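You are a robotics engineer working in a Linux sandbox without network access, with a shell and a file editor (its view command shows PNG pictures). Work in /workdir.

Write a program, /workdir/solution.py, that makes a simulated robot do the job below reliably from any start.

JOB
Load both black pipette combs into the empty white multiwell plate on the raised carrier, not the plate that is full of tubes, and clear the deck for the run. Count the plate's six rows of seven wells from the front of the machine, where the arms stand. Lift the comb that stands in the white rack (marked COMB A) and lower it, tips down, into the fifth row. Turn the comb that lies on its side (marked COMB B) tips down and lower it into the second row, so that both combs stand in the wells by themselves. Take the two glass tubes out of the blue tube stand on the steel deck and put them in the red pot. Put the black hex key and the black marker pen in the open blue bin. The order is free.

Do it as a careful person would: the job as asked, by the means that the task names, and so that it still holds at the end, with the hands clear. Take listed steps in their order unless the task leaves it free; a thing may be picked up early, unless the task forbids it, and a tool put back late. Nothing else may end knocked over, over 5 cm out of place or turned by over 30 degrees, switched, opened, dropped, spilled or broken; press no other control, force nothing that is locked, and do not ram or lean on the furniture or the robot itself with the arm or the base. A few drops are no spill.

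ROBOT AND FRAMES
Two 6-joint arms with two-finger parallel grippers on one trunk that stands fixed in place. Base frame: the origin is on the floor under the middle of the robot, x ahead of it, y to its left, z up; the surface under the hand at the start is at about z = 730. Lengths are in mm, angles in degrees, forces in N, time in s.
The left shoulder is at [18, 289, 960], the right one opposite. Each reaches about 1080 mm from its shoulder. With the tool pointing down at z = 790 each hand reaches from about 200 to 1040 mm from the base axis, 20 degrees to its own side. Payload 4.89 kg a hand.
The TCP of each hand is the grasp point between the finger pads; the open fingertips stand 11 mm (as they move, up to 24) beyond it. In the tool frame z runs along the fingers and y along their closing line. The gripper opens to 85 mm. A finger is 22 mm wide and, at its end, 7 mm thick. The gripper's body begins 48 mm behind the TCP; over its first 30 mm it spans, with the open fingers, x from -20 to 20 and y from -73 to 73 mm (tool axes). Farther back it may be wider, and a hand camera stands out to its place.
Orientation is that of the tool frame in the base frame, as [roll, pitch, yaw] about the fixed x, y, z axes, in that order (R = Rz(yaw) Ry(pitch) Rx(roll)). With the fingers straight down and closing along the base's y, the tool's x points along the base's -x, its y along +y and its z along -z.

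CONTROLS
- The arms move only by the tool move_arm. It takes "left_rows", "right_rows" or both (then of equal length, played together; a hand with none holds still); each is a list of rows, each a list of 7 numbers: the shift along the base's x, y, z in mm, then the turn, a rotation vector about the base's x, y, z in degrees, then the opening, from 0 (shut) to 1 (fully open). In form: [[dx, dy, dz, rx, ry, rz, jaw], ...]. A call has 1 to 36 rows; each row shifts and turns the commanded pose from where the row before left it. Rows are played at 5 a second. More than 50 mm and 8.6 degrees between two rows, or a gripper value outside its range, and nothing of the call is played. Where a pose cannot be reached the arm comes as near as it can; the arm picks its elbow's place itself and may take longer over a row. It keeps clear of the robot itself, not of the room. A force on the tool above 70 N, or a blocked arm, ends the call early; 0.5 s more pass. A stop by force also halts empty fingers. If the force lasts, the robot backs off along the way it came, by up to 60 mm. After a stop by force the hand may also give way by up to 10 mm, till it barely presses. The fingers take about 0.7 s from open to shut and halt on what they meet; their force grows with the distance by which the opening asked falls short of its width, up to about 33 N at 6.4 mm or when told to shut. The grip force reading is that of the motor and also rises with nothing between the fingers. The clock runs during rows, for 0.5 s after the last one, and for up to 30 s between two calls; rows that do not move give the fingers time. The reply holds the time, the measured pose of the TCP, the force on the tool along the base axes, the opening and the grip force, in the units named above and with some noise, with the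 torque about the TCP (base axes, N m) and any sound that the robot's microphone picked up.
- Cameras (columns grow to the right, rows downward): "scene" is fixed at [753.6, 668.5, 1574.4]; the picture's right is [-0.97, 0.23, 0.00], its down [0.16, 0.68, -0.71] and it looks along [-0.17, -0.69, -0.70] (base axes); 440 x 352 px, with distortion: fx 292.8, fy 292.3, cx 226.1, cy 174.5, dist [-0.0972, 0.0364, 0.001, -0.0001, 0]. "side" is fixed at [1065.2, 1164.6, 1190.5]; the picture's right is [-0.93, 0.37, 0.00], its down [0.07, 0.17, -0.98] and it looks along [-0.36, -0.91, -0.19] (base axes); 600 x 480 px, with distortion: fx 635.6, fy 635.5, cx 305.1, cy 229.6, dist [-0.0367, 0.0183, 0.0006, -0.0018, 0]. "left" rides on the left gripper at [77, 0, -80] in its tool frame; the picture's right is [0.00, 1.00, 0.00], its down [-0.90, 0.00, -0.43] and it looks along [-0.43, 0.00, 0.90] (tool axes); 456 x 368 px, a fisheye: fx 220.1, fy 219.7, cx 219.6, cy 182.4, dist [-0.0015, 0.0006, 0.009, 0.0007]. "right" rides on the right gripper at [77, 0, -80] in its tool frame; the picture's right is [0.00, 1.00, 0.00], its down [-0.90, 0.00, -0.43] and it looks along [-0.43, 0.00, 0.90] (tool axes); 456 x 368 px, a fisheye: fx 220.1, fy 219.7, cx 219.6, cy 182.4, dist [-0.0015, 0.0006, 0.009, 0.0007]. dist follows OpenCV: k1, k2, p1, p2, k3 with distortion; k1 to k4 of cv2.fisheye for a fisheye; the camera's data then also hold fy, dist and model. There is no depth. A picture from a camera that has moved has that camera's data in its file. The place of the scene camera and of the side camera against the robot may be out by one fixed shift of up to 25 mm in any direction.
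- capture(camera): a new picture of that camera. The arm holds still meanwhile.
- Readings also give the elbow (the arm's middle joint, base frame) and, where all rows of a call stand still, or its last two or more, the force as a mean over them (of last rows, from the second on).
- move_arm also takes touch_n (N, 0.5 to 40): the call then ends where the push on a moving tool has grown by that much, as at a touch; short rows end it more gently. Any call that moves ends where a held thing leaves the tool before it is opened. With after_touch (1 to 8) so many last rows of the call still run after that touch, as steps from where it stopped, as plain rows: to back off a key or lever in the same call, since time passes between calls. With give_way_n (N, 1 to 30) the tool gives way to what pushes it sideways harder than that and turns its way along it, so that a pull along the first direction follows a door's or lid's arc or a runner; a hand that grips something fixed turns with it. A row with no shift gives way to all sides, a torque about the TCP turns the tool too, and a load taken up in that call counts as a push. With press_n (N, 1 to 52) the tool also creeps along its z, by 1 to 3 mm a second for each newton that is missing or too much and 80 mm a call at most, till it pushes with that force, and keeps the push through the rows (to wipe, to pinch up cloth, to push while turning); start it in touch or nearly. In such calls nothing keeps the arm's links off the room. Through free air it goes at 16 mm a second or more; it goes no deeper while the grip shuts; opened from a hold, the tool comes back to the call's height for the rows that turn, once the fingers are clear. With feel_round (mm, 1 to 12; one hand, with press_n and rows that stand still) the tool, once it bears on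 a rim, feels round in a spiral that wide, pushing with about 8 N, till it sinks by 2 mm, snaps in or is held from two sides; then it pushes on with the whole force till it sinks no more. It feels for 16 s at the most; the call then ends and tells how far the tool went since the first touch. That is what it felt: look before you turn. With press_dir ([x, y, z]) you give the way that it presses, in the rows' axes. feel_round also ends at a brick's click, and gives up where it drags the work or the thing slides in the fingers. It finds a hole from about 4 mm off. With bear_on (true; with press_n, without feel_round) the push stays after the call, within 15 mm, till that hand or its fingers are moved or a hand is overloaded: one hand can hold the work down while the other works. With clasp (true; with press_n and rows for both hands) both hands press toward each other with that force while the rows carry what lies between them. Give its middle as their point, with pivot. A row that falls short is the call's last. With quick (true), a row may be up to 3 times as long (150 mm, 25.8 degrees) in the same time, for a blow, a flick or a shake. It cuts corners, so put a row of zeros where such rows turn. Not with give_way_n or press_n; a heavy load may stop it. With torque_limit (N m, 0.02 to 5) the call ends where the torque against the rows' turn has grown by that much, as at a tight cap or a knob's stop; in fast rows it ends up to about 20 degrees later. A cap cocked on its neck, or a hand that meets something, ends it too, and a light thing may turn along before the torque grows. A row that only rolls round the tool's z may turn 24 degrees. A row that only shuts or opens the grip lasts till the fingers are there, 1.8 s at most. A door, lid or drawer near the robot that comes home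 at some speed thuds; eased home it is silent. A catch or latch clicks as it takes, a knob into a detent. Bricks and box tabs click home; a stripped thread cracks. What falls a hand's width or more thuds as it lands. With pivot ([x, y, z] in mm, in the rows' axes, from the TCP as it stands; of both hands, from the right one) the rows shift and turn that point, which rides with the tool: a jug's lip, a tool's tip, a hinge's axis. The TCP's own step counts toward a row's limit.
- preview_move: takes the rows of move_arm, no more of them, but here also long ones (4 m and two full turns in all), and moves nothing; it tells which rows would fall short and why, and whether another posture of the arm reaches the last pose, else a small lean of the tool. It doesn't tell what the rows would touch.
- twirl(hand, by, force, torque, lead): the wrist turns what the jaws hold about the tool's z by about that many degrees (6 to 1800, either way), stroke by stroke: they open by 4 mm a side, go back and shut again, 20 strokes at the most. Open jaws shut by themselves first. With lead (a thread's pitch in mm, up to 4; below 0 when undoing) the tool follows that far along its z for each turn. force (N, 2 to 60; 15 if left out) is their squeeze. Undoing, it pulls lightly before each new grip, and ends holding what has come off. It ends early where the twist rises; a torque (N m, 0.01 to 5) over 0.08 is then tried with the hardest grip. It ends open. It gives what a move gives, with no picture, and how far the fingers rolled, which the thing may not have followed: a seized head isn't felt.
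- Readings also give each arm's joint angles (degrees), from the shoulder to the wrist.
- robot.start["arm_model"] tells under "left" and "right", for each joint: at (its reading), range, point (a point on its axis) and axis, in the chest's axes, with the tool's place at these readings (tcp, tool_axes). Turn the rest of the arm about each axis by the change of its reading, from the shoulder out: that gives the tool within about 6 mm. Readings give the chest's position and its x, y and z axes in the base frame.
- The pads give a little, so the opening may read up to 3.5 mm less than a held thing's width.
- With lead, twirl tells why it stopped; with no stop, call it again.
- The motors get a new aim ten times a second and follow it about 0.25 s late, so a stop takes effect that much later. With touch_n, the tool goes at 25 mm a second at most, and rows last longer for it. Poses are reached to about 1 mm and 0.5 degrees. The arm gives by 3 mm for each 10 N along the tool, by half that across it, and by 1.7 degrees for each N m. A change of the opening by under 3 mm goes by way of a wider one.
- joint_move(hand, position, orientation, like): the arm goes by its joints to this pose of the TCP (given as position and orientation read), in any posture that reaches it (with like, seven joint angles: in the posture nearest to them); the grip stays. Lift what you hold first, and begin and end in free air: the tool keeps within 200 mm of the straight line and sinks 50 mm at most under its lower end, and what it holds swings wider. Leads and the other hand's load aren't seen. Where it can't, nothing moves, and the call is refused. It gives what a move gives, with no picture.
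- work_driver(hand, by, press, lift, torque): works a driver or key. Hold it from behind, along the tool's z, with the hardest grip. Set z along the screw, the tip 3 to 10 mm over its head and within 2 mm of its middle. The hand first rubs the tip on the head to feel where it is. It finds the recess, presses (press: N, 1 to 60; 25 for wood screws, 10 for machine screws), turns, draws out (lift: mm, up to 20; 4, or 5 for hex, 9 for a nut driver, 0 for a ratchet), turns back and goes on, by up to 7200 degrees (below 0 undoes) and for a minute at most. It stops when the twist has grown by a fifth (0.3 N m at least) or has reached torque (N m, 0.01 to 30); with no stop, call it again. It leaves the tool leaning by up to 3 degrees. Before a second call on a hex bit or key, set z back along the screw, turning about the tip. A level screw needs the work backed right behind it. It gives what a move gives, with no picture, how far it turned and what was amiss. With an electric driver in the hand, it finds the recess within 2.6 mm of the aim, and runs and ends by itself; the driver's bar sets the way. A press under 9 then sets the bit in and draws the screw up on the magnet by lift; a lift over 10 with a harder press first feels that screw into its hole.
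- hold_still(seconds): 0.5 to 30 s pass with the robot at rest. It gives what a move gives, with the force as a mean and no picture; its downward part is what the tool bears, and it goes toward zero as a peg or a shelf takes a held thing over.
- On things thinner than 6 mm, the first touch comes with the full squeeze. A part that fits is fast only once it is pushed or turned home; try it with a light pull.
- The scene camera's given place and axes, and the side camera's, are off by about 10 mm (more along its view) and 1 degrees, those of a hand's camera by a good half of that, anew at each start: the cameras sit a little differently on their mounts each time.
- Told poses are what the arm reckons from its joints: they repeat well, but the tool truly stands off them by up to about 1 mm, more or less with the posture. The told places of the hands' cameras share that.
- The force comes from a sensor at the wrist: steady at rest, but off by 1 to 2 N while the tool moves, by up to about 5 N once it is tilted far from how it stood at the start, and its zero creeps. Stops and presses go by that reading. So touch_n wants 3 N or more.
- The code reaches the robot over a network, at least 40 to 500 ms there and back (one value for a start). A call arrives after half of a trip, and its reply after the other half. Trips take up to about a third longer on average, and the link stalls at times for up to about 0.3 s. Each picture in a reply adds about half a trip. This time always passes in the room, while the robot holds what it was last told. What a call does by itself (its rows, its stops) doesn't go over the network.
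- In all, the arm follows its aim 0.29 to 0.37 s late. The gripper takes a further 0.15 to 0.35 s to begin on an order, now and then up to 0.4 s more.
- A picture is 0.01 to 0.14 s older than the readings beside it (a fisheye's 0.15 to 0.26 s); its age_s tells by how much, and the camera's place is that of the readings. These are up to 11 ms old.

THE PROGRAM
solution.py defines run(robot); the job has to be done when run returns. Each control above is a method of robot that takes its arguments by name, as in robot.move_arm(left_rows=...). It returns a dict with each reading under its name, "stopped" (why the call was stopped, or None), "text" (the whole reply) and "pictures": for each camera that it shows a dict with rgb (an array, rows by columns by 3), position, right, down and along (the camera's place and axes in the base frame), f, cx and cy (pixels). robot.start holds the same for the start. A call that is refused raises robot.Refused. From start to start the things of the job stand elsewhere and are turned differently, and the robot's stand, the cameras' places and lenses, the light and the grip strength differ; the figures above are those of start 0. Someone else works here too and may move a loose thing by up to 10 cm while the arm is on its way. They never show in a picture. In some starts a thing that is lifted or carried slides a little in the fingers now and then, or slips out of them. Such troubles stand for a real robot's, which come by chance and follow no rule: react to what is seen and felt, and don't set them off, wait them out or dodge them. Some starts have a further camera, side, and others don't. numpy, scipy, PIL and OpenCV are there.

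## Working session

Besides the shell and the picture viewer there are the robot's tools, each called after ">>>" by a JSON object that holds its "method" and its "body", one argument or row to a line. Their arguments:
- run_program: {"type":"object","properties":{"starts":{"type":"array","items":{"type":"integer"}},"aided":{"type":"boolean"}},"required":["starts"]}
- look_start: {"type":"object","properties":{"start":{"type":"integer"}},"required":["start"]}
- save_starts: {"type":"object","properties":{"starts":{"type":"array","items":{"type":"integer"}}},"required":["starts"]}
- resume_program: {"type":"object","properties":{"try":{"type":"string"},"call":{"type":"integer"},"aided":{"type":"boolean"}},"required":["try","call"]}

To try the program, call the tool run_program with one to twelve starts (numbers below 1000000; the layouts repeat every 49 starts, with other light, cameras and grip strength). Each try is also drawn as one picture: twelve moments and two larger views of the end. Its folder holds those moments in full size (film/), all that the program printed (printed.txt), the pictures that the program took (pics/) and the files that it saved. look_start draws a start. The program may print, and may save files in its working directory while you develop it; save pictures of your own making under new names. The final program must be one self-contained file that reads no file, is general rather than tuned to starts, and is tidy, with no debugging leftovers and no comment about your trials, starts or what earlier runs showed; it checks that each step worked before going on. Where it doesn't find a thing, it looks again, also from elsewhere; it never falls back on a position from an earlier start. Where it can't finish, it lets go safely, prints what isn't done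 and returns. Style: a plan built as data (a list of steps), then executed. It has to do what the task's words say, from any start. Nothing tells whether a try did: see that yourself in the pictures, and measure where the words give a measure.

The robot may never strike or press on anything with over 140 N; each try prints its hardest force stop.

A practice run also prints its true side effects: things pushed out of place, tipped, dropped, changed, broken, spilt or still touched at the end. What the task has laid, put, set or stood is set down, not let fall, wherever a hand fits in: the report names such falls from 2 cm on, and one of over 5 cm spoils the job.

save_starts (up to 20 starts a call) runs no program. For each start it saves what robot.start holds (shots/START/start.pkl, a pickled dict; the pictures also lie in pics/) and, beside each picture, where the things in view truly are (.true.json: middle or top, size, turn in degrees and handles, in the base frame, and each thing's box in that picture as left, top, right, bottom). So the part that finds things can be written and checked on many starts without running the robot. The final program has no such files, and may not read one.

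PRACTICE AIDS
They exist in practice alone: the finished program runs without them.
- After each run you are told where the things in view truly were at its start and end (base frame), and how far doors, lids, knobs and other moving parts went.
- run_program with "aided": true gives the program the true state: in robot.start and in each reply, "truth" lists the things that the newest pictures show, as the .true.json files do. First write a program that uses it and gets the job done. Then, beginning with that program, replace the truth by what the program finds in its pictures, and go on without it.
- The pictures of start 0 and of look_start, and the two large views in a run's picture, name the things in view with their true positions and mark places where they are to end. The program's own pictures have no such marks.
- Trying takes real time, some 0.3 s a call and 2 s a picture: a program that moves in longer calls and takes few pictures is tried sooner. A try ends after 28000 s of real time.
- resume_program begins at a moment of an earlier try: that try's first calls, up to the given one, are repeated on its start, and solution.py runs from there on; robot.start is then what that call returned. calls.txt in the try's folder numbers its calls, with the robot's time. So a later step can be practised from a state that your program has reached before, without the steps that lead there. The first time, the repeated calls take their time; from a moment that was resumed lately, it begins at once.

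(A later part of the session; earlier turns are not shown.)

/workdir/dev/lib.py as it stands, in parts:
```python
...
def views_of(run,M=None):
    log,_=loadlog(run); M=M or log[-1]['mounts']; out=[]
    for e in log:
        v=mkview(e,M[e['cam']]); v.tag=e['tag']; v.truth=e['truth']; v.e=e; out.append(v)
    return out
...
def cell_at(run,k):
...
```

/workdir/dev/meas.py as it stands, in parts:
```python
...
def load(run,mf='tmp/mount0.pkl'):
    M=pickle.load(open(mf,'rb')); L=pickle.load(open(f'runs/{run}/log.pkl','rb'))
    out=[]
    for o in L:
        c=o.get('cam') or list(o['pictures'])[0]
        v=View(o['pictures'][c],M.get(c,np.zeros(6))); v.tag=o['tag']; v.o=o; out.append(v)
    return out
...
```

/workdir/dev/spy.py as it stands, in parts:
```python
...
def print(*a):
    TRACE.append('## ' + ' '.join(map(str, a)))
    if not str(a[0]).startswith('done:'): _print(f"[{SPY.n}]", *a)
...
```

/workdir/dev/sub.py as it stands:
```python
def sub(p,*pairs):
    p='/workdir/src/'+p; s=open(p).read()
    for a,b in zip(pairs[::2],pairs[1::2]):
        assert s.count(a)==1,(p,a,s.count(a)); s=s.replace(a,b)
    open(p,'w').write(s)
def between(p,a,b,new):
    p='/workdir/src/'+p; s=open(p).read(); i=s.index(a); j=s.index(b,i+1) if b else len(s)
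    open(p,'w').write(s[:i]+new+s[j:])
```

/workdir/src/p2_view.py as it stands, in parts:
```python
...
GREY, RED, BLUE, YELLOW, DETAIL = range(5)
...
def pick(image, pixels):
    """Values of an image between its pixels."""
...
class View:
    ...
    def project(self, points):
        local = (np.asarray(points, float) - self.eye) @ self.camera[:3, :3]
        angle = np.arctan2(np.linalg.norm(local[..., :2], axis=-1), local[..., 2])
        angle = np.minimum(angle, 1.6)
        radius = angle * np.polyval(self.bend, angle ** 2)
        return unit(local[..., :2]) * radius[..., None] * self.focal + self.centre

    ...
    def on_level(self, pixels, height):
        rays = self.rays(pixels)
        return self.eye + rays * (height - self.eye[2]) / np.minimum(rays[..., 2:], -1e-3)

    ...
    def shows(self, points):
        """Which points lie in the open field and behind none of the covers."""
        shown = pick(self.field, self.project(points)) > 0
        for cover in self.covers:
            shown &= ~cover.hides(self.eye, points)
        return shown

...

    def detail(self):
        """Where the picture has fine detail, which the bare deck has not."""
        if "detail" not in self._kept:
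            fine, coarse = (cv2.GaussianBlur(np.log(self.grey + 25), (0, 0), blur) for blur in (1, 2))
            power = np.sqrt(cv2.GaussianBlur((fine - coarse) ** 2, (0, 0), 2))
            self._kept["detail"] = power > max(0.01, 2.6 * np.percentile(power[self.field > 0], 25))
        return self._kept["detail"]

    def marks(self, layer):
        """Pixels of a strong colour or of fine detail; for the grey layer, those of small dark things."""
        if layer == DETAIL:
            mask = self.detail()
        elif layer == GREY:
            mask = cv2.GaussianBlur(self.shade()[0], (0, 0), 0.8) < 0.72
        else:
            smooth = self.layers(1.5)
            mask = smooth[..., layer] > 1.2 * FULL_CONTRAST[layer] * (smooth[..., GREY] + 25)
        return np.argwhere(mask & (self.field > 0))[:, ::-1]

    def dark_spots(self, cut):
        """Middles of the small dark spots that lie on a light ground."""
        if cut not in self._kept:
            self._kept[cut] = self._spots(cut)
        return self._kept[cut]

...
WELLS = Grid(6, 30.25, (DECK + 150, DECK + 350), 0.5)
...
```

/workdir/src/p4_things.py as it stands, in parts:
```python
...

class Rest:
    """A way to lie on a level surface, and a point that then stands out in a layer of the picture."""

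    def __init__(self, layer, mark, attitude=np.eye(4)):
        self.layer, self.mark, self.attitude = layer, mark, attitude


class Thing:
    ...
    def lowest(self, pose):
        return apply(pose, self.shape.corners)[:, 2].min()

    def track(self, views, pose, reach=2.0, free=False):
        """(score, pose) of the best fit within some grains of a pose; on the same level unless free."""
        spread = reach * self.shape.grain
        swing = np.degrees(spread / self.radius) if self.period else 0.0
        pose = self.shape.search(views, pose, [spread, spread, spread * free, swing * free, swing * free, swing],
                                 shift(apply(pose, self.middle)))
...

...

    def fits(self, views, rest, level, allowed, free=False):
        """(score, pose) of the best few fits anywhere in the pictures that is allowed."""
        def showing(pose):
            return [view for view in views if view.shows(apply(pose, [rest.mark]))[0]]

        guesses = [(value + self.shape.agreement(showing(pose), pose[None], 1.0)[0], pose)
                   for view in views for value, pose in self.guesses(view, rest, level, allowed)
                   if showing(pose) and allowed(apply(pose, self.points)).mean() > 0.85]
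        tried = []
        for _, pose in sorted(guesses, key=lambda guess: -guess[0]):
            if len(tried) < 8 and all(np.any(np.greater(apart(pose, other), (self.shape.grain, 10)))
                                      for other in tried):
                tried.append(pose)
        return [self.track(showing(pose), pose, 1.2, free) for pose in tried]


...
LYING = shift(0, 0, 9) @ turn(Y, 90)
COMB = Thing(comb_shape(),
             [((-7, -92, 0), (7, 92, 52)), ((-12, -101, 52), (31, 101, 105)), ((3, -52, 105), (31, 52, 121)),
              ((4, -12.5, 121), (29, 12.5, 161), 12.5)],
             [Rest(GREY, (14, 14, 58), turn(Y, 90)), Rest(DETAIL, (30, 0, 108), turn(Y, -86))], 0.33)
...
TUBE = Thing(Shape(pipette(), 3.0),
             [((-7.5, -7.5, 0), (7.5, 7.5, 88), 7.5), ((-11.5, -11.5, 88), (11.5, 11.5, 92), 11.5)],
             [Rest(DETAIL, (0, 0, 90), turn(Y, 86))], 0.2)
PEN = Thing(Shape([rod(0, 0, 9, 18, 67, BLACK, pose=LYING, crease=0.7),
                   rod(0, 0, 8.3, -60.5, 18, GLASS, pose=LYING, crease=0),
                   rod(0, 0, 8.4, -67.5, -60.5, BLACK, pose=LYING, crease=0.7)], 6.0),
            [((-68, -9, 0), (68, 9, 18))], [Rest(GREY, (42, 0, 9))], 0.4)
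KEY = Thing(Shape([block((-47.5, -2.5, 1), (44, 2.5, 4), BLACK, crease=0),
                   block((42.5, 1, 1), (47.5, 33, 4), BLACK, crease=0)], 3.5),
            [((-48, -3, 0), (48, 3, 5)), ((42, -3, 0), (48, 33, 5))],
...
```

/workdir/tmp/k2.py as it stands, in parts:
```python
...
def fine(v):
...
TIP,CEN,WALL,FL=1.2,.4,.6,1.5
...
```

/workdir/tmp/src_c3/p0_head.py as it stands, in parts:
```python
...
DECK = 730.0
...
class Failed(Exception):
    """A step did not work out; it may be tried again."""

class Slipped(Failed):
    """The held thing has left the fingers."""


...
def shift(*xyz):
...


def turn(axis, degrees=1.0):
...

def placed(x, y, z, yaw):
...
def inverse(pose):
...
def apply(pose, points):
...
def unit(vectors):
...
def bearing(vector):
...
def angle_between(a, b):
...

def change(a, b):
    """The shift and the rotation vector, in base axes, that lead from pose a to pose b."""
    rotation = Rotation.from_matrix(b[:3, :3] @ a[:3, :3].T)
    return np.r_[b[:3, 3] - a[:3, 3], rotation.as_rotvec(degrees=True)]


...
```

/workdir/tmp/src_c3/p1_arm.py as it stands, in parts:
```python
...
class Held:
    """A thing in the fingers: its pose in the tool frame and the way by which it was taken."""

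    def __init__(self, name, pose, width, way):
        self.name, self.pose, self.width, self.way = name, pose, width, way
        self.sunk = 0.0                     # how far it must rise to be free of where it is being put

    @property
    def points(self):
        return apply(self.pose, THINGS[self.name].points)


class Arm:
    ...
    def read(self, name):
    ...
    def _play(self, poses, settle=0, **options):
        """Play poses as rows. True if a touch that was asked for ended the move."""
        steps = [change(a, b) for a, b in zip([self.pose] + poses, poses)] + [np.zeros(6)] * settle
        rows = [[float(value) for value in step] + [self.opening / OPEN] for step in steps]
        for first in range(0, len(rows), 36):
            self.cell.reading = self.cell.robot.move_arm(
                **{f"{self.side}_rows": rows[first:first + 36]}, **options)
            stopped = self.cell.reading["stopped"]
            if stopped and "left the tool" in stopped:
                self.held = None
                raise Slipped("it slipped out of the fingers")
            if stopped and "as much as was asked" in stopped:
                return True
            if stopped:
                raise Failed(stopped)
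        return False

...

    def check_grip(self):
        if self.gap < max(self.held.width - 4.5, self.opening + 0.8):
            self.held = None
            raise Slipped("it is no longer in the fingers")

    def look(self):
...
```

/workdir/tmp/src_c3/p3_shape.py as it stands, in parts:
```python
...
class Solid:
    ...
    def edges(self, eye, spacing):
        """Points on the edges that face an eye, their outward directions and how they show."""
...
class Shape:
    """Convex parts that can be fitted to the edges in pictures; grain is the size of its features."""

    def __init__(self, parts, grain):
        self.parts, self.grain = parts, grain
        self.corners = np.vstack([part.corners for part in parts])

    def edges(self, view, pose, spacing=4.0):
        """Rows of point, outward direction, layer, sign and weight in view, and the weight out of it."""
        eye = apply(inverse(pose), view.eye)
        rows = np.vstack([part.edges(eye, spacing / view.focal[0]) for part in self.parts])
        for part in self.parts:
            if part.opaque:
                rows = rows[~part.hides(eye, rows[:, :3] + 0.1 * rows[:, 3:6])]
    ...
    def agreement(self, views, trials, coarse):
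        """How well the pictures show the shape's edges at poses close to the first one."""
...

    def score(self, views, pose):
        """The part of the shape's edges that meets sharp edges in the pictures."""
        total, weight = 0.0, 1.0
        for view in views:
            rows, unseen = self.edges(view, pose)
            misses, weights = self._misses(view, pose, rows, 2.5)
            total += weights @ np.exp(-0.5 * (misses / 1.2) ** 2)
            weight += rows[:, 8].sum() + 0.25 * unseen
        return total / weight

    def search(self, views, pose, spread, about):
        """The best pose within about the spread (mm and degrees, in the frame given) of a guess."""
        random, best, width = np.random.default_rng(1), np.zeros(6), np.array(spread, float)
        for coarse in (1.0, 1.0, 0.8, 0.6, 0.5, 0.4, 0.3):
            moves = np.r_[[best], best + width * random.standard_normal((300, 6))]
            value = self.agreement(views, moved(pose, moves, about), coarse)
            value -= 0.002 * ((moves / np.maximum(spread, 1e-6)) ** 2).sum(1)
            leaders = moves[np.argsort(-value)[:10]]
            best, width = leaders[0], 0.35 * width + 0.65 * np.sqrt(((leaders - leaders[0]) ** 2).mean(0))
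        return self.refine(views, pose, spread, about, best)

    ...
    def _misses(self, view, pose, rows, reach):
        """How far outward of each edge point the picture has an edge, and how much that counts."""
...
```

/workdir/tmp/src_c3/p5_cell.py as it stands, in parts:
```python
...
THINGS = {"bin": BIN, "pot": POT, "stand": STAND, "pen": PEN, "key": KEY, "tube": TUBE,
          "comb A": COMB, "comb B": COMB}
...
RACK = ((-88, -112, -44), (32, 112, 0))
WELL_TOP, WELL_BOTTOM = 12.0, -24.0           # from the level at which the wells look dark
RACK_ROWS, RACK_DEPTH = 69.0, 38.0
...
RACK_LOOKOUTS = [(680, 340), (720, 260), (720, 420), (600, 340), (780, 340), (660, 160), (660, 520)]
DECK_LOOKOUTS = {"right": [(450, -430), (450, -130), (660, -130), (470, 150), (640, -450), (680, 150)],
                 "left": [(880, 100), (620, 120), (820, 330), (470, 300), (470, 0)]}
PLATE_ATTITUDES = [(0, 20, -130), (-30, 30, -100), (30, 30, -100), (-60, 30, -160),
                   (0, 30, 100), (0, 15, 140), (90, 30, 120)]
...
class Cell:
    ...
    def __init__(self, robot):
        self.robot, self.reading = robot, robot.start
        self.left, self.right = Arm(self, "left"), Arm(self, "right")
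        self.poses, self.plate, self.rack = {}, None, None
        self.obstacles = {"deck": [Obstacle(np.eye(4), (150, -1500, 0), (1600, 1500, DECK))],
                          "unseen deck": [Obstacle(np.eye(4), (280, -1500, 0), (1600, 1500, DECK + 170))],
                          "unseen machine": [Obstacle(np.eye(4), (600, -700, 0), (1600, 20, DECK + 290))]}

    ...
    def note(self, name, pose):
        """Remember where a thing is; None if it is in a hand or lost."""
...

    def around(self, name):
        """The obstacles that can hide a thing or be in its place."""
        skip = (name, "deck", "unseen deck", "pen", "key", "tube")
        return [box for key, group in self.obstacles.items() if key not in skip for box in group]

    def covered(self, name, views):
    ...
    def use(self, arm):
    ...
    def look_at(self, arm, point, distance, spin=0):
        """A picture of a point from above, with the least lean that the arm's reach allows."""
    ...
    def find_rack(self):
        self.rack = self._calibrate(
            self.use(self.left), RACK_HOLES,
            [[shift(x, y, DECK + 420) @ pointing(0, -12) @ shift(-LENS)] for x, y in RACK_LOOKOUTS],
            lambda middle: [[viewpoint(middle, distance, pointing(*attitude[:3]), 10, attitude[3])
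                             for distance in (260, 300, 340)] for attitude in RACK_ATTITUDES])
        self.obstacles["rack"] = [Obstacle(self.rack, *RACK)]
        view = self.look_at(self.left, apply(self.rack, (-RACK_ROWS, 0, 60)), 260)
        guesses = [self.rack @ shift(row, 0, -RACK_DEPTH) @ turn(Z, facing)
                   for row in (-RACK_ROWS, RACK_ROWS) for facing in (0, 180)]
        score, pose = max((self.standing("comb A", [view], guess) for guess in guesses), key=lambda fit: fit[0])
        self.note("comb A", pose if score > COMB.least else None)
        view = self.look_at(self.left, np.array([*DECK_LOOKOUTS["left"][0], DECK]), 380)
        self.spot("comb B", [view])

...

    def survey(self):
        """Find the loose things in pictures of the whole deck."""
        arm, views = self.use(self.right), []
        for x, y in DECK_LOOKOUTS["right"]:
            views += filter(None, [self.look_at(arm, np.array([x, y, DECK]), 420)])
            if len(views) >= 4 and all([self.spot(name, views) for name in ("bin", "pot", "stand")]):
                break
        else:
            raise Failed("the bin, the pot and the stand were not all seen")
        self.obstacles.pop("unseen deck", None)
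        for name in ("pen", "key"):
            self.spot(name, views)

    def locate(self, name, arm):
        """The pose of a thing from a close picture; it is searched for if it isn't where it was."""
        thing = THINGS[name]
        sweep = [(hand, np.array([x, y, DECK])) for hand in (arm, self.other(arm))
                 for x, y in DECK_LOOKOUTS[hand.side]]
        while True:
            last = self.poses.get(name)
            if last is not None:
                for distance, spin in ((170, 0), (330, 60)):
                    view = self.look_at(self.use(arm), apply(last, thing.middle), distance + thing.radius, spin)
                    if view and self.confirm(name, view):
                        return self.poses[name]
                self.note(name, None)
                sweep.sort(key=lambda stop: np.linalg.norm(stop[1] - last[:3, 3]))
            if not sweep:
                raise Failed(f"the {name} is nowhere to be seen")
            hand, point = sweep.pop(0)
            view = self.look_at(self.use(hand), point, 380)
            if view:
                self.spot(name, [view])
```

```bash
cd /workdir && cat > tmp/k3.py <<'E'
exec(open('tmp/k2.py').read().split("TIP,CEN")[0])
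V=views_of('016_start4'); P=pickle.load(open('tmp/tubeP.pkl','rb'))
G=shift(apply(P,(0,0,46)))@turn(Z,bearing(P[:3,2])); sheets=[]
a,b=np.meshgrid(np.arange(-60,60.1,1.25),np.arange(-20,20.1,1.25))
ref=None
for k in (4,5,6,7,11,12,13):
    v=V[k]; F=fine(v); best=None
    for dx in np.arange(-5,5.1,.5):
      for dy in np.arange(-3,3.1,.5):
        s=pick(F,v.project(apply(G,np.dstack([a+dx,b+dy,a*0])))); val=0 if ref is None and dx==0==dy else -1 if ref is None else (s*ref).sum()
        if best is None or val>best[0]: best=val,s,dx,dy
    sheets.append(best[1]); ref=np.mean(sheets,0); ref=ref+ref[::-1]; print(k,best[2:],end=' ')
m=np.mean(sheets,0); m=(m+m[::-1])/2
print(); print('   ',(a[0,::2]+46).astype(int)[3:-2]); 
for j in range(16,30): print('%4.1f'%b[j,0],' '.join('%2d'%round(10*x) for x in m[j,::2][3:-2]))
print([round(float((s*m).sum()/np.linalg.norm(s)/np.linalg.norm(m)),2) for s in sheets])
E
python3 tmp/k3.py
```

```text
4 (np.float64(0.0), np.float64(0.0)) 5 (np.float64(0.5), np.float64(0.0)) 6 (np.float64(-0.5), np.float64(0.5)) 7 (np.float64(3.5), np.float64(2.0)) 11 (np.float64(1.5), np.float64(1.5)) 12 (np.float64(0.0), np.float64(1.0)) 13 (np.float64(-0.5), np.float64(1.5)) 
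    [ -6  -4  -1   1   3   6   8  11  13  16  18  21  23  26  28  31  33  36  38  41  43  46  48  51  53  56  58  61  63  66  68  71  73  76  78  81  83  86  88  91  93  96
  98 101]
 0.0  0 -2 -5 -1  4  5  5  5  7  4 -6 -2  4  5  4  5  4  2  2  4  4  3  3  3  3  3  3  2  3  1  0  2  3  2  3  4  4  5  4  5  7  3 -2  0
 1.2  0 -1 -4 -1  3  5  4  4  6  3 -6 -2  4  5  4  4  3  1  1  3  3  2  2  3  2  2  2  2  2  2  1  2  3  2  3  4  4  5  3  4  6  3 -2  0
 2.5  0 -1 -4 -2  1  2  1  2  5  0 -6 -2  3  3  2  2  2  0  0  1  1  0  0  1  1  0  1  1  2  2  1  2  2  2  3  3  4  4  2  4  6  3 -1  0
 3.8  0 -1 -3 -3 -2 -2 -3 -2  1 -2 -5 -3  1  1  0  0  0 -1 -1  0  0 -1  0  0  0 -1  0  0  1  2  1  1  1  0  1  1  1  1 -1  0  4  3 -1  1
 5.0  0  0 -2 -2 -3 -5 -6 -5 -2 -1 -3 -2 -1 -1 -2 -1 -2 -2 -1 -1 -1 -1 -1  0 -1 -1 -1 -1 -1 -1 -1 -2 -2 -2 -3 -2 -2 -2 -5 -3  2  2 -1  1
 6.2  1  0  0  0 -2 -4 -4 -4 -2  0 -1 -2 -1 -2 -2 -2 -3 -3 -2 -2 -3 -2 -2 -2 -2 -2 -2 -3 -2 -3 -4 -4 -4 -4 -5 -5 -5 -5 -7 -5 -1  1  0  2
 7.5  1  1  2  2  0 -1 -1 -2 -1  1  1  0 -1 -1 -1 -2 -2 -2 -1 -1 -2 -3 -2 -2 -2 -2 -3 -3 -3 -3 -4 -4 -4 -4 -4 -5 -5 -4 -5 -5 -4  1  0  3
 8.8  1  2  2  2  1  0  0  0  0  1  1  1  0  0  0  0  0  0  0  0 -1 -2 -2 -1 -1 -1 -2 -2 -1 -2 -2 -2 -1 -1 -1 -1 -1  0 -3 -5 -6  0  1  3
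10.0  1  2  2  2  2  1  1  0  0  1  1  1  1  2  2  1  1  1  1  0  0 -1 -1 -1  0  0  0  0  0  0  0  1  1  1  2  2  2  3  0 -6 -7  1  2  3
11.2  1  2  2  2  2  1  1  0  0  0  1  1  1  2  2  2  1  1  1  0  0  0  0  0  0  1  1  1  1  1  1  1  2  2  3  3  4  4  1 -6 -4  2  4  3
12.5  1  2  2  2  1  1  1  0  0  0  1  1  1  2  3  2  1  1  1  0  0  0  0  0  0  1  1  1  1  1  1  1  2  2  3  3  4  5  3 -2  0  3  4  2
13.8  1  2  2  2  1  1  1  0  0  0  1  1  1  2  2  2  1  1  1  0  0  0  0  0  0  1  1  1  0  1  1  1  1  2  2  3  3  4  4  2  3  4  4  2
15.0  1  2  2  2  1  1  1  0  0  0  1  1  1  2  2  1  1  1  1  0  0  0  0  0  0  0  0  0  0  0  1  1  1  1  2  2  3  3  4  4  4  4  3  2
16.2  1  2  2  1  1  1  1  0  0  0  0  1  1  1  2  1  1  1  1  0  0  0  0  0  0  0  0  0  0  0  1  0  1  1  1  1  2  2  3  4  4  4  3  3
[0.57, 0.47, 0.51, 0.53, 0.57, 0.61, 0.52]
```

```bash
cd /workdir && cat > tmp/e.py <<'E'
exec(open('dev/sub.py').read())
# ---- p0
sub('p0_head.py','''class Slipped(Failed):
    """The held thing has left the fingers."""
''','''class Lost(Failed):
    """A thing has been searched for everywhere in vain."""
''','''def change(a, b):''','''def tilt(pose):
    return angle_between(pose[:3, 2], Z)


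def lifted(pose, height):
    return shift(0, 0, height) @ pose


def backed(pose, distance):
    return pose @ shift(0, 0, -distance)


def turned(pose, point, axis, degrees):
    """A pose after a turn about an axis through a point."""
    return shift(point) @ turn(axis, degrees) @ shift(-np.asarray(point)) @ pose


def change(a, b):''')
# ---- p1
sub('p1_arm.py','''            if stopped and "left the tool" in stopped:
                self.held = None
                raise Slipped("it slipped out of the fingers")
''','''            if self.held and ("left the tool" in (stopped or "") or not self.grips(self.held.width)):
                held, self.held = self.held, None
                self.cell.lose(held.name, self.pose @ held.pose)
                raise Failed(f"the {held.name} slipped out of the fingers")
''','''    def check_grip(self):
        if self.gap < max(self.held.width - 4.5, self.opening + 0.8):
            self.held = None
            raise Slipped("it is no longer in the fingers")
''','''    def grips(self, width):
        """Whether the fingers are halted by a thing of about this width."""
        return max(width - 4.5, self.opening + 1.2) < self.gap < width + 4.0

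    def press(self, depth):
        """Bear down on what is being touched, through the give of the arm."""
        self._play([lifted(self.pose, -depth / 2), lifted(self.pose, -depth)], settle=2)
''','''"""A thing in the fingers: its pose in the tool frame and the way by which it was taken."""''','''"""A thing in the fingers: its pose in the tool frame, and its poses as it left its place."""''')
# ---- p2
between('p2_view.py','    def detail(self):','    def marks(self','''    def relief(self):
        """The fine detail of the picture, which the bare deck lacks, as a part of the brightness."""
        if "relief" not in self._kept:
            fine, coarse = (cv2.GaussianBlur(np.log(self.grey + 25), (0, 0), blur) for blur in (0.9, 2.1))
            self._kept["relief"] = fine - coarse
        return self._kept["relief"]

''')
sub('p2_view.py','''            mask = self.detail()
''','''            power = np.sqrt(cv2.GaussianBlur(self.relief() ** 2, (0, 0), 2))
            mask = power > max(0.015, 3 * np.percentile(power[self.field > 0], 25))
''')
# ---- p3
sub('p3_shape.py','''    """Convex parts that can be fitted to the edges in pictures; grain is the size of its features."""

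    def __init__(self, parts, grain):
        self.parts, self.grain = parts, grain
''','''    """Convex parts that can be fitted to the edges in pictures.

    The grain is the size of its features. A slim shape would also fit any line or corner,
    so it has to show all of its four sides.
    """

    def __init__(self, parts, grain, slim=False):
        self.parts, self.grain, self.slim = parts, grain, slim
''')
between('p3_shape.py','    def score(self','    def search(self','''    def score(self, views, pose):
        """The part of the shape's edges that meets sharp edges in the pictures."""
        met, shown, hidden = np.zeros(4), np.full(4, 0.25), 0.0
        for view in views:
            rows, unseen = self.edges(view, pose, 3.0 if self.slim else 4.0)
            misses, weights = self._misses(view, pose, rows, 2.5)
            side = np.round(np.arctan2(rows[:, 4], rows[:, 3]) * 2 / np.pi).astype(int) % 4
            met += np.bincount(side, weights * np.exp(-0.5 * (misses / 1.2) ** 2), 4)
            shown += np.bincount(side, rows[:, 8], 4)
            hidden += unseen
        whole = met.sum() / (shown.sum() + 0.25 * hidden)
        return np.sqrt(whole * (met / shown).min()) if self.slim else whole

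''')
# ---- p4
sub('p4_things.py','pose=LYING, crease=0.7)], 6.0),','pose=LYING, crease=0.7)], 6.0, slim=True),','BLACK, crease=0)], 3.5),','BLACK, crease=0)], 3.5, slim=True),',
'[Rest(DETAIL, (0, 0, 90), turn(Y, 86))], 0.2)','[], 0.2)',
'''    def fits(self, views, rest, level, allowed, free=False):
        """(score, pose) of the best few fits anywhere in the pictures that is allowed."""''','''    def spot(self, views, rest, level, allowed):
        """(score, pose) of the best fit anywhere in the pictures that is allowed."""''',
'''        return [self.track(showing(pose), pose, 1.2, free) for pose in tried]
''','''        return best_fit(self.track(showing(pose), pose, 1.2) for pose in tried)
''','class Rest:','''def best_fit(fits):
    return max(fits, key=lambda fit: fit[0], default=(0.0, None))


class Rest:''')
open('src/p4_things.py','a').write('''
# How a lying tube shows in the relief: (brightness, from and to along it, from and to beside its axis)
TUBE_PATTERN = [(1.2, 2, 16, -1, 4), (-0.8, 17, 22, -1, 4), (0.45, 23, 95, -1, 2.5),
                (-0.55, 24, 90, 5.5, 8), (-1.3, 89, 94, 7, 12)]


def lying_tubes(views, middle, reach, pitch=1.25):
    """(likeness, pose) of what looks most like a tube on the deck near a point, the best first.

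    Glass on steel has next to no edges, so the pictures are laid over each other on the deck
    and their fine detail is compared with the pattern of a tube.
    """
    span = np.arange(-reach - 55, reach + 55, pitch)
    ground = np.stack(np.meshgrid(span + middle[0], span + middle[1], [DECK + 8]), -1)[:, :, 0]
    sheet, count = np.zeros((2, len(span), len(span)), np.float32)
    for view in views:
        shown = view.shows(ground.reshape(-1, 3)).reshape(sheet.shape) & (unit(view.eye - ground)[..., 2] > 0.6)
        shown = cv2.erode(shown.astype(np.uint8), np.ones((9, 9), np.uint8))
        sheet += np.tanh(pick(view.relief(), view.project(ground)) / 0.03) * shown
        count += shown
    sheet /= np.maximum(count, 1)
    power = sheet ** 2 + np.where(count > 0, 0.004, 0.1).astype(np.float32)
    xs, ys = np.meshgrid(*[np.arange(-48, 49) * pitch] * 2)
    found = []
    for yaw in range(0, 360, 3):
        along, beside = (xs + 1j * ys) * np.exp(-1j * np.radians(yaw)) + 46, None
        along, beside = along.real, np.abs(along.imag)
        pattern = sum(value * ((a < along) & (along < b) & (c < beside) & (beside < d))
                      for value, a, b, c, d in TUBE_PATTERN)
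        window = ((-8 < along) & (along < 100) & (beside < 17)).astype(float)
        pattern = (cv2.GaussianBlur(pattern, (0, 0), 1.0) - cv2.GaussianBlur(pattern, (0, 0), 2.6)) * window
        likeness = cv2.filter2D(sheet, -1, pattern / np.linalg.norm(pattern)) \\
            / np.sqrt(cv2.filter2D(power, -1, window).clip(1e-3))
        likeness[np.hypot(*np.meshgrid(span, span)) > reach] = 0
        top = np.unravel_index(likeness.argmax(), likeness.shape)
        found.append((likeness[top], shift(ground[top]) @ turn(Z, yaw) @ turn(Y, 86) @ shift(0, 0, -46)))
    distinct = []
    for fit in sorted(found, key=lambda fit: -fit[0]):
        if all(np.linalg.norm(apply(fit[1] - pose, TUBE.middle)) > 40 for _, pose in distinct):
            distinct.append(fit)
    return distinct
''')
sub('p4_things.py','''        along, beside = (xs + 1j * ys) * np.exp(-1j * np.radians(yaw)) + 46, None
        along, beside = along.real, np.abs(along.imag)
''','''        local = (xs + 1j * ys) * np.exp(-1j * np.radians(yaw))
        along, beside = local.real + 46, np.abs(local.imag)
''')
# ---- p5
sub('p5_cell.py','''DECK_LOOKOUTS = {"right": [(450, -430), (450, -130), (660, -130), (470, 150), (640, -450), (680, 150)],
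                 "left": [(880, 100), (620, 120), (820, 330), (470, 300), (470, 0)]}
''','''SURVEY_LOOKOUTS = [(450, -430), (450, -130), (660, -130), (470, 150), (640, -450), (680, 150)]
REAR_LOOKOUTS = [(880, 100), (880, 380), (470, 420), (670, 400), (800, -120)]
''','''        self.poses, self.plate, self.rack = {}, None, None
''','''        self.plate, self.rack = None, None
        self.poses, self.lost = {}, {}
        self.tubes_in_pot, self.glass_in_pot = 0, 0.0
''','''    def around(self, name):''','''    def lose(self, name, pose):
        """Forget a thing, but not where it was last."""
        self.lost[name] = apply(pose, THINGS[name].middle)
        self.note(name, None)

    def whereabouts(self, name):
        pose = self.poses.get(name)
        return self.lost.get(name, self.rack[:3, 3]) if pose is None else apply(pose, THINGS[name].middle)

    def arm_for(self, name):
        """The nearer arm for a comb; for the rest the right one, as far as it reaches well."""
        left, right = (np.linalg.norm((self.whereabouts(name) - arm.chain.base)[:2])
                       for arm in (self.left, self.right))
        return self.right if right < left or (right < 800 and THINGS[name] is not COMB) else self.left

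    def around(self, name):''')
between('p5_cell.py','''        view = self.look_at(self.left, apply(self.rack, (-RACK_ROWS''','    def survey(self)','''        for name, point, distance in (("comb A", apply(self.rack, (-RACK_ROWS, 0, 60)), 260),
                                      ("comb B", np.array([*REAR_LOOKOUTS[0], DECK]), 380)):
            self.lost[name] = point
            view = self.look_at(self.left, point, distance)
            if view:
                self.accept(name, *(self.in_rack(name, view) if name == "comb A" else self.lying(name, [view])))

    def row(self, number):
        """The frame of a comb that stands upright in this row, counted from the front."""
        return self.plate @ shift(WELLS.holes[7 * (number - 1), 0], 0, WELL_BOTTOM)

    # -- the loose things

    def accept(self, name, score, pose, part=1.0):
        """Note a fit if it is good enough; True if it is."""
        good = score > part * THINGS[name].least
        if good:
            self.note(name, pose)
        return good

    def standing(self, name, views, guess):
        """(score, pose) of a comb that stands in holes near a guess."""
        self.covered(name, views)
        pose = COMB.shape.search(views, guess, [3, 2, 3, 0.7, 6, 1.5], guess @ shift(0, 0, 35))
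        return COMB.shape.score(views, pose), pose

    def in_rack(self, name, view):
        """(score, pose) of a comb that stands or leans in the holes of the rack."""
        self.covered(name, [view])
        guesses = [self.rack @ shift(row, 0, 0) @ turn(Z, facing) @ turn(Y, lean)
                   @ shift(0, 0, 0.2 * abs(lean) - RACK_DEPTH) for row in (-RACK_ROWS, 0)
                   for facing in (0, 180) for lean in range(-35, 36, 5)]
        guesses.sort(key=lambda guess: -COMB.shape.agreement([view], guess[None], 1.0)[0])
        return best_fit(self.standing(name, [view], guess) for guess in guesses[:6])

    def across_rack(self, name, view):
        """(score, pose) of a comb that lies on the rack or against it."""
        self.covered(name, [view])
        guesses = []
        for facing, lean, x in itertools.product((0, 180), range(-120, 121, 10), range(-210, 151, 10)):
            attitude = turn(Z, facing) @ turn(Y, lean) @ shift(-COMB.middle)
            points = apply(attitude, COMB.points)
            borne = (RACK[0][0] < points[:, 0] + x) & (points[:, 0] + x < RACK[1][0])
            heights = points[:, 2] - np.where(borne, RACK[1][2], RACK[0][2])
            feet = points[heights < heights.min() + 8, 0]
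            if borne[heights < heights.min() + 8].any() and feet.min() < 0 < feet.max():
                trials = np.array([self.rack @ placed(x, y, -heights.min(), yaw) @ attitude
                                   for y in sorted(range(-80, 81, 8), key=abs)
                                   for yaw in sorted(range(-20, 21, 4), key=abs)])
                value = COMB.shape.agreement([view], trials, 1.0)
                guesses.append((value.max(), trials[value.argmax()]))
        guesses.sort(key=lambda guess: -guess[0])
        return best_fit(COMB.track([view], guess, 1.2, free=True) for _, guess in guesses[:8])

    def lying(self, name, views):
        """(score, pose) of a thing that is anywhere on the open deck in these pictures."""
        def allowed(points):
            room = np.min([box.distance(points) for box in self.around(name)], axis=0)
            return (room > -2) & (points[:, 0] > 200) & (np.hypot(points[:, 0], points[:, 1]) < 1200)

        thing = THINGS[name]
        return best_fit(thing.spot(self.covered(name, views), rest, DECK, allowed) for rest in thing.rests)

    def spot(self, name, view):
        """Look for a thing anywhere in a picture; True if it is there."""
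        fits = [self.lying(name, [view])]
        if THINGS[name] is COMB and np.linalg.norm((view.eye - self.rack[:3, 3])[:2]) < 300:
            fits += [self.in_rack(name, view), self.across_rack(name, view)]
        return self.accept(name, *best_fit(fits))

    def confirm(self, name, view):
        """Find a thing again in a picture, where it was or anywhere else; True if it is there."""
        score, pose = THINGS[name].track(self.covered(name, [view]), self.poses[name])
        if THINGS[name] is COMB:
            more, free = COMB.track([view], pose, 0.8, free=True)
            if more > score + 0.03 or abs(COMB.lowest(pose) - DECK) > 0.1:
                score, pose = more, free
        return self.accept(name, score, pose) or self.spot(name, view)

''')
between('p5_cell.py','    def survey(self)',None,'''    def survey(self):
        """Find the loose things in pictures of the whole deck."""
        arm, views = self.use(self.right), []
        for x, y in SURVEY_LOOKOUTS:
            views += filter(None, [self.look_at(arm, np.array([x, y, DECK]), 420)])
            if len(views) >= 4 and all([self.accept(name, *self.lying(name, views))
                                        for name in ("bin", "pot", "stand")]):
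                break
        else:
            raise Failed("the bin, the pot and the stand were not all seen")
        self.obstacles.pop("unseen deck", None)
        for name in ("pen", "key"):
            self.accept(name, *self.lying(name, views))

    def lookouts(self, name):
        """The points of the deck to search for a thing, beginning where it was last."""
        last = np.r_[self.whereabouts(name)[:2], DECK]
        points = [np.array([x, y, DECK]) for x, y in SURVEY_LOOKOUTS + REAR_LOOKOUTS]
        return [last] + sorted(points, key=lambda point: np.linalg.norm(point - last))

    def look_closely(self, name, arm):
        """Find a thing again from near by; True if it is there."""
        if self.poses.get(name) is not None:
            for distance, spin in ((180, 0), (330, 60)):
                view = self.look_at(self.use(arm or self.arm_for(name)), self.whereabouts(name),
                                    distance + THINGS[name].radius, spin)
                if view and self.confirm(name, view):
                    return True
            self.lose(name, self.poses[name])
        return False

    def locate(self, name, arm=None):
        """The pose of a thing from a close picture; it is searched for if it isn't where it was."""
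        if self.look_closely(name, arm):
            return self.poses[name]
        for point in self.lookouts(name):
            view = self.look_at(self.use(arm or (self.left if point[1] > 0 else self.right)), point, 380)
            if view and self.spot(name, view) and self.look_closely(name, arm):
                return self.poses[name]
        raise Lost(f"the {name} is nowhere to be seen")
''')
E
python3 tmp/e.py && cat > tmp/k1.py <<'E'
exec(open('dev/lib.py').read())
V=views_of('017_start4'); c=cell_at('017_start4',1); R=c.rack
for v in V[1:4]:
    sp=v.on_level(v.dark_spots(.6),R[2,3]); L=apply(inverse(R),sp); L=L[(abs(L[:,1])<95)&(L[:,0]>-85)&(L[:,0]<15)]
    print(L[L[:,0]<-40].mean(0),L[L[:,0]>-40].mean(0),len(L))
E
python3 tmp/k1.py
```

```text
[-68.07  -0.01   0.  ] [-0.24 -0.03  0.  ] 14
[-67.87  -0.09   0.  ] [-0.05 -0.06  0.  ] 14
[-67.58  -0.05   0.  ] [ 0.15 -0.06  0.  ] 14
```

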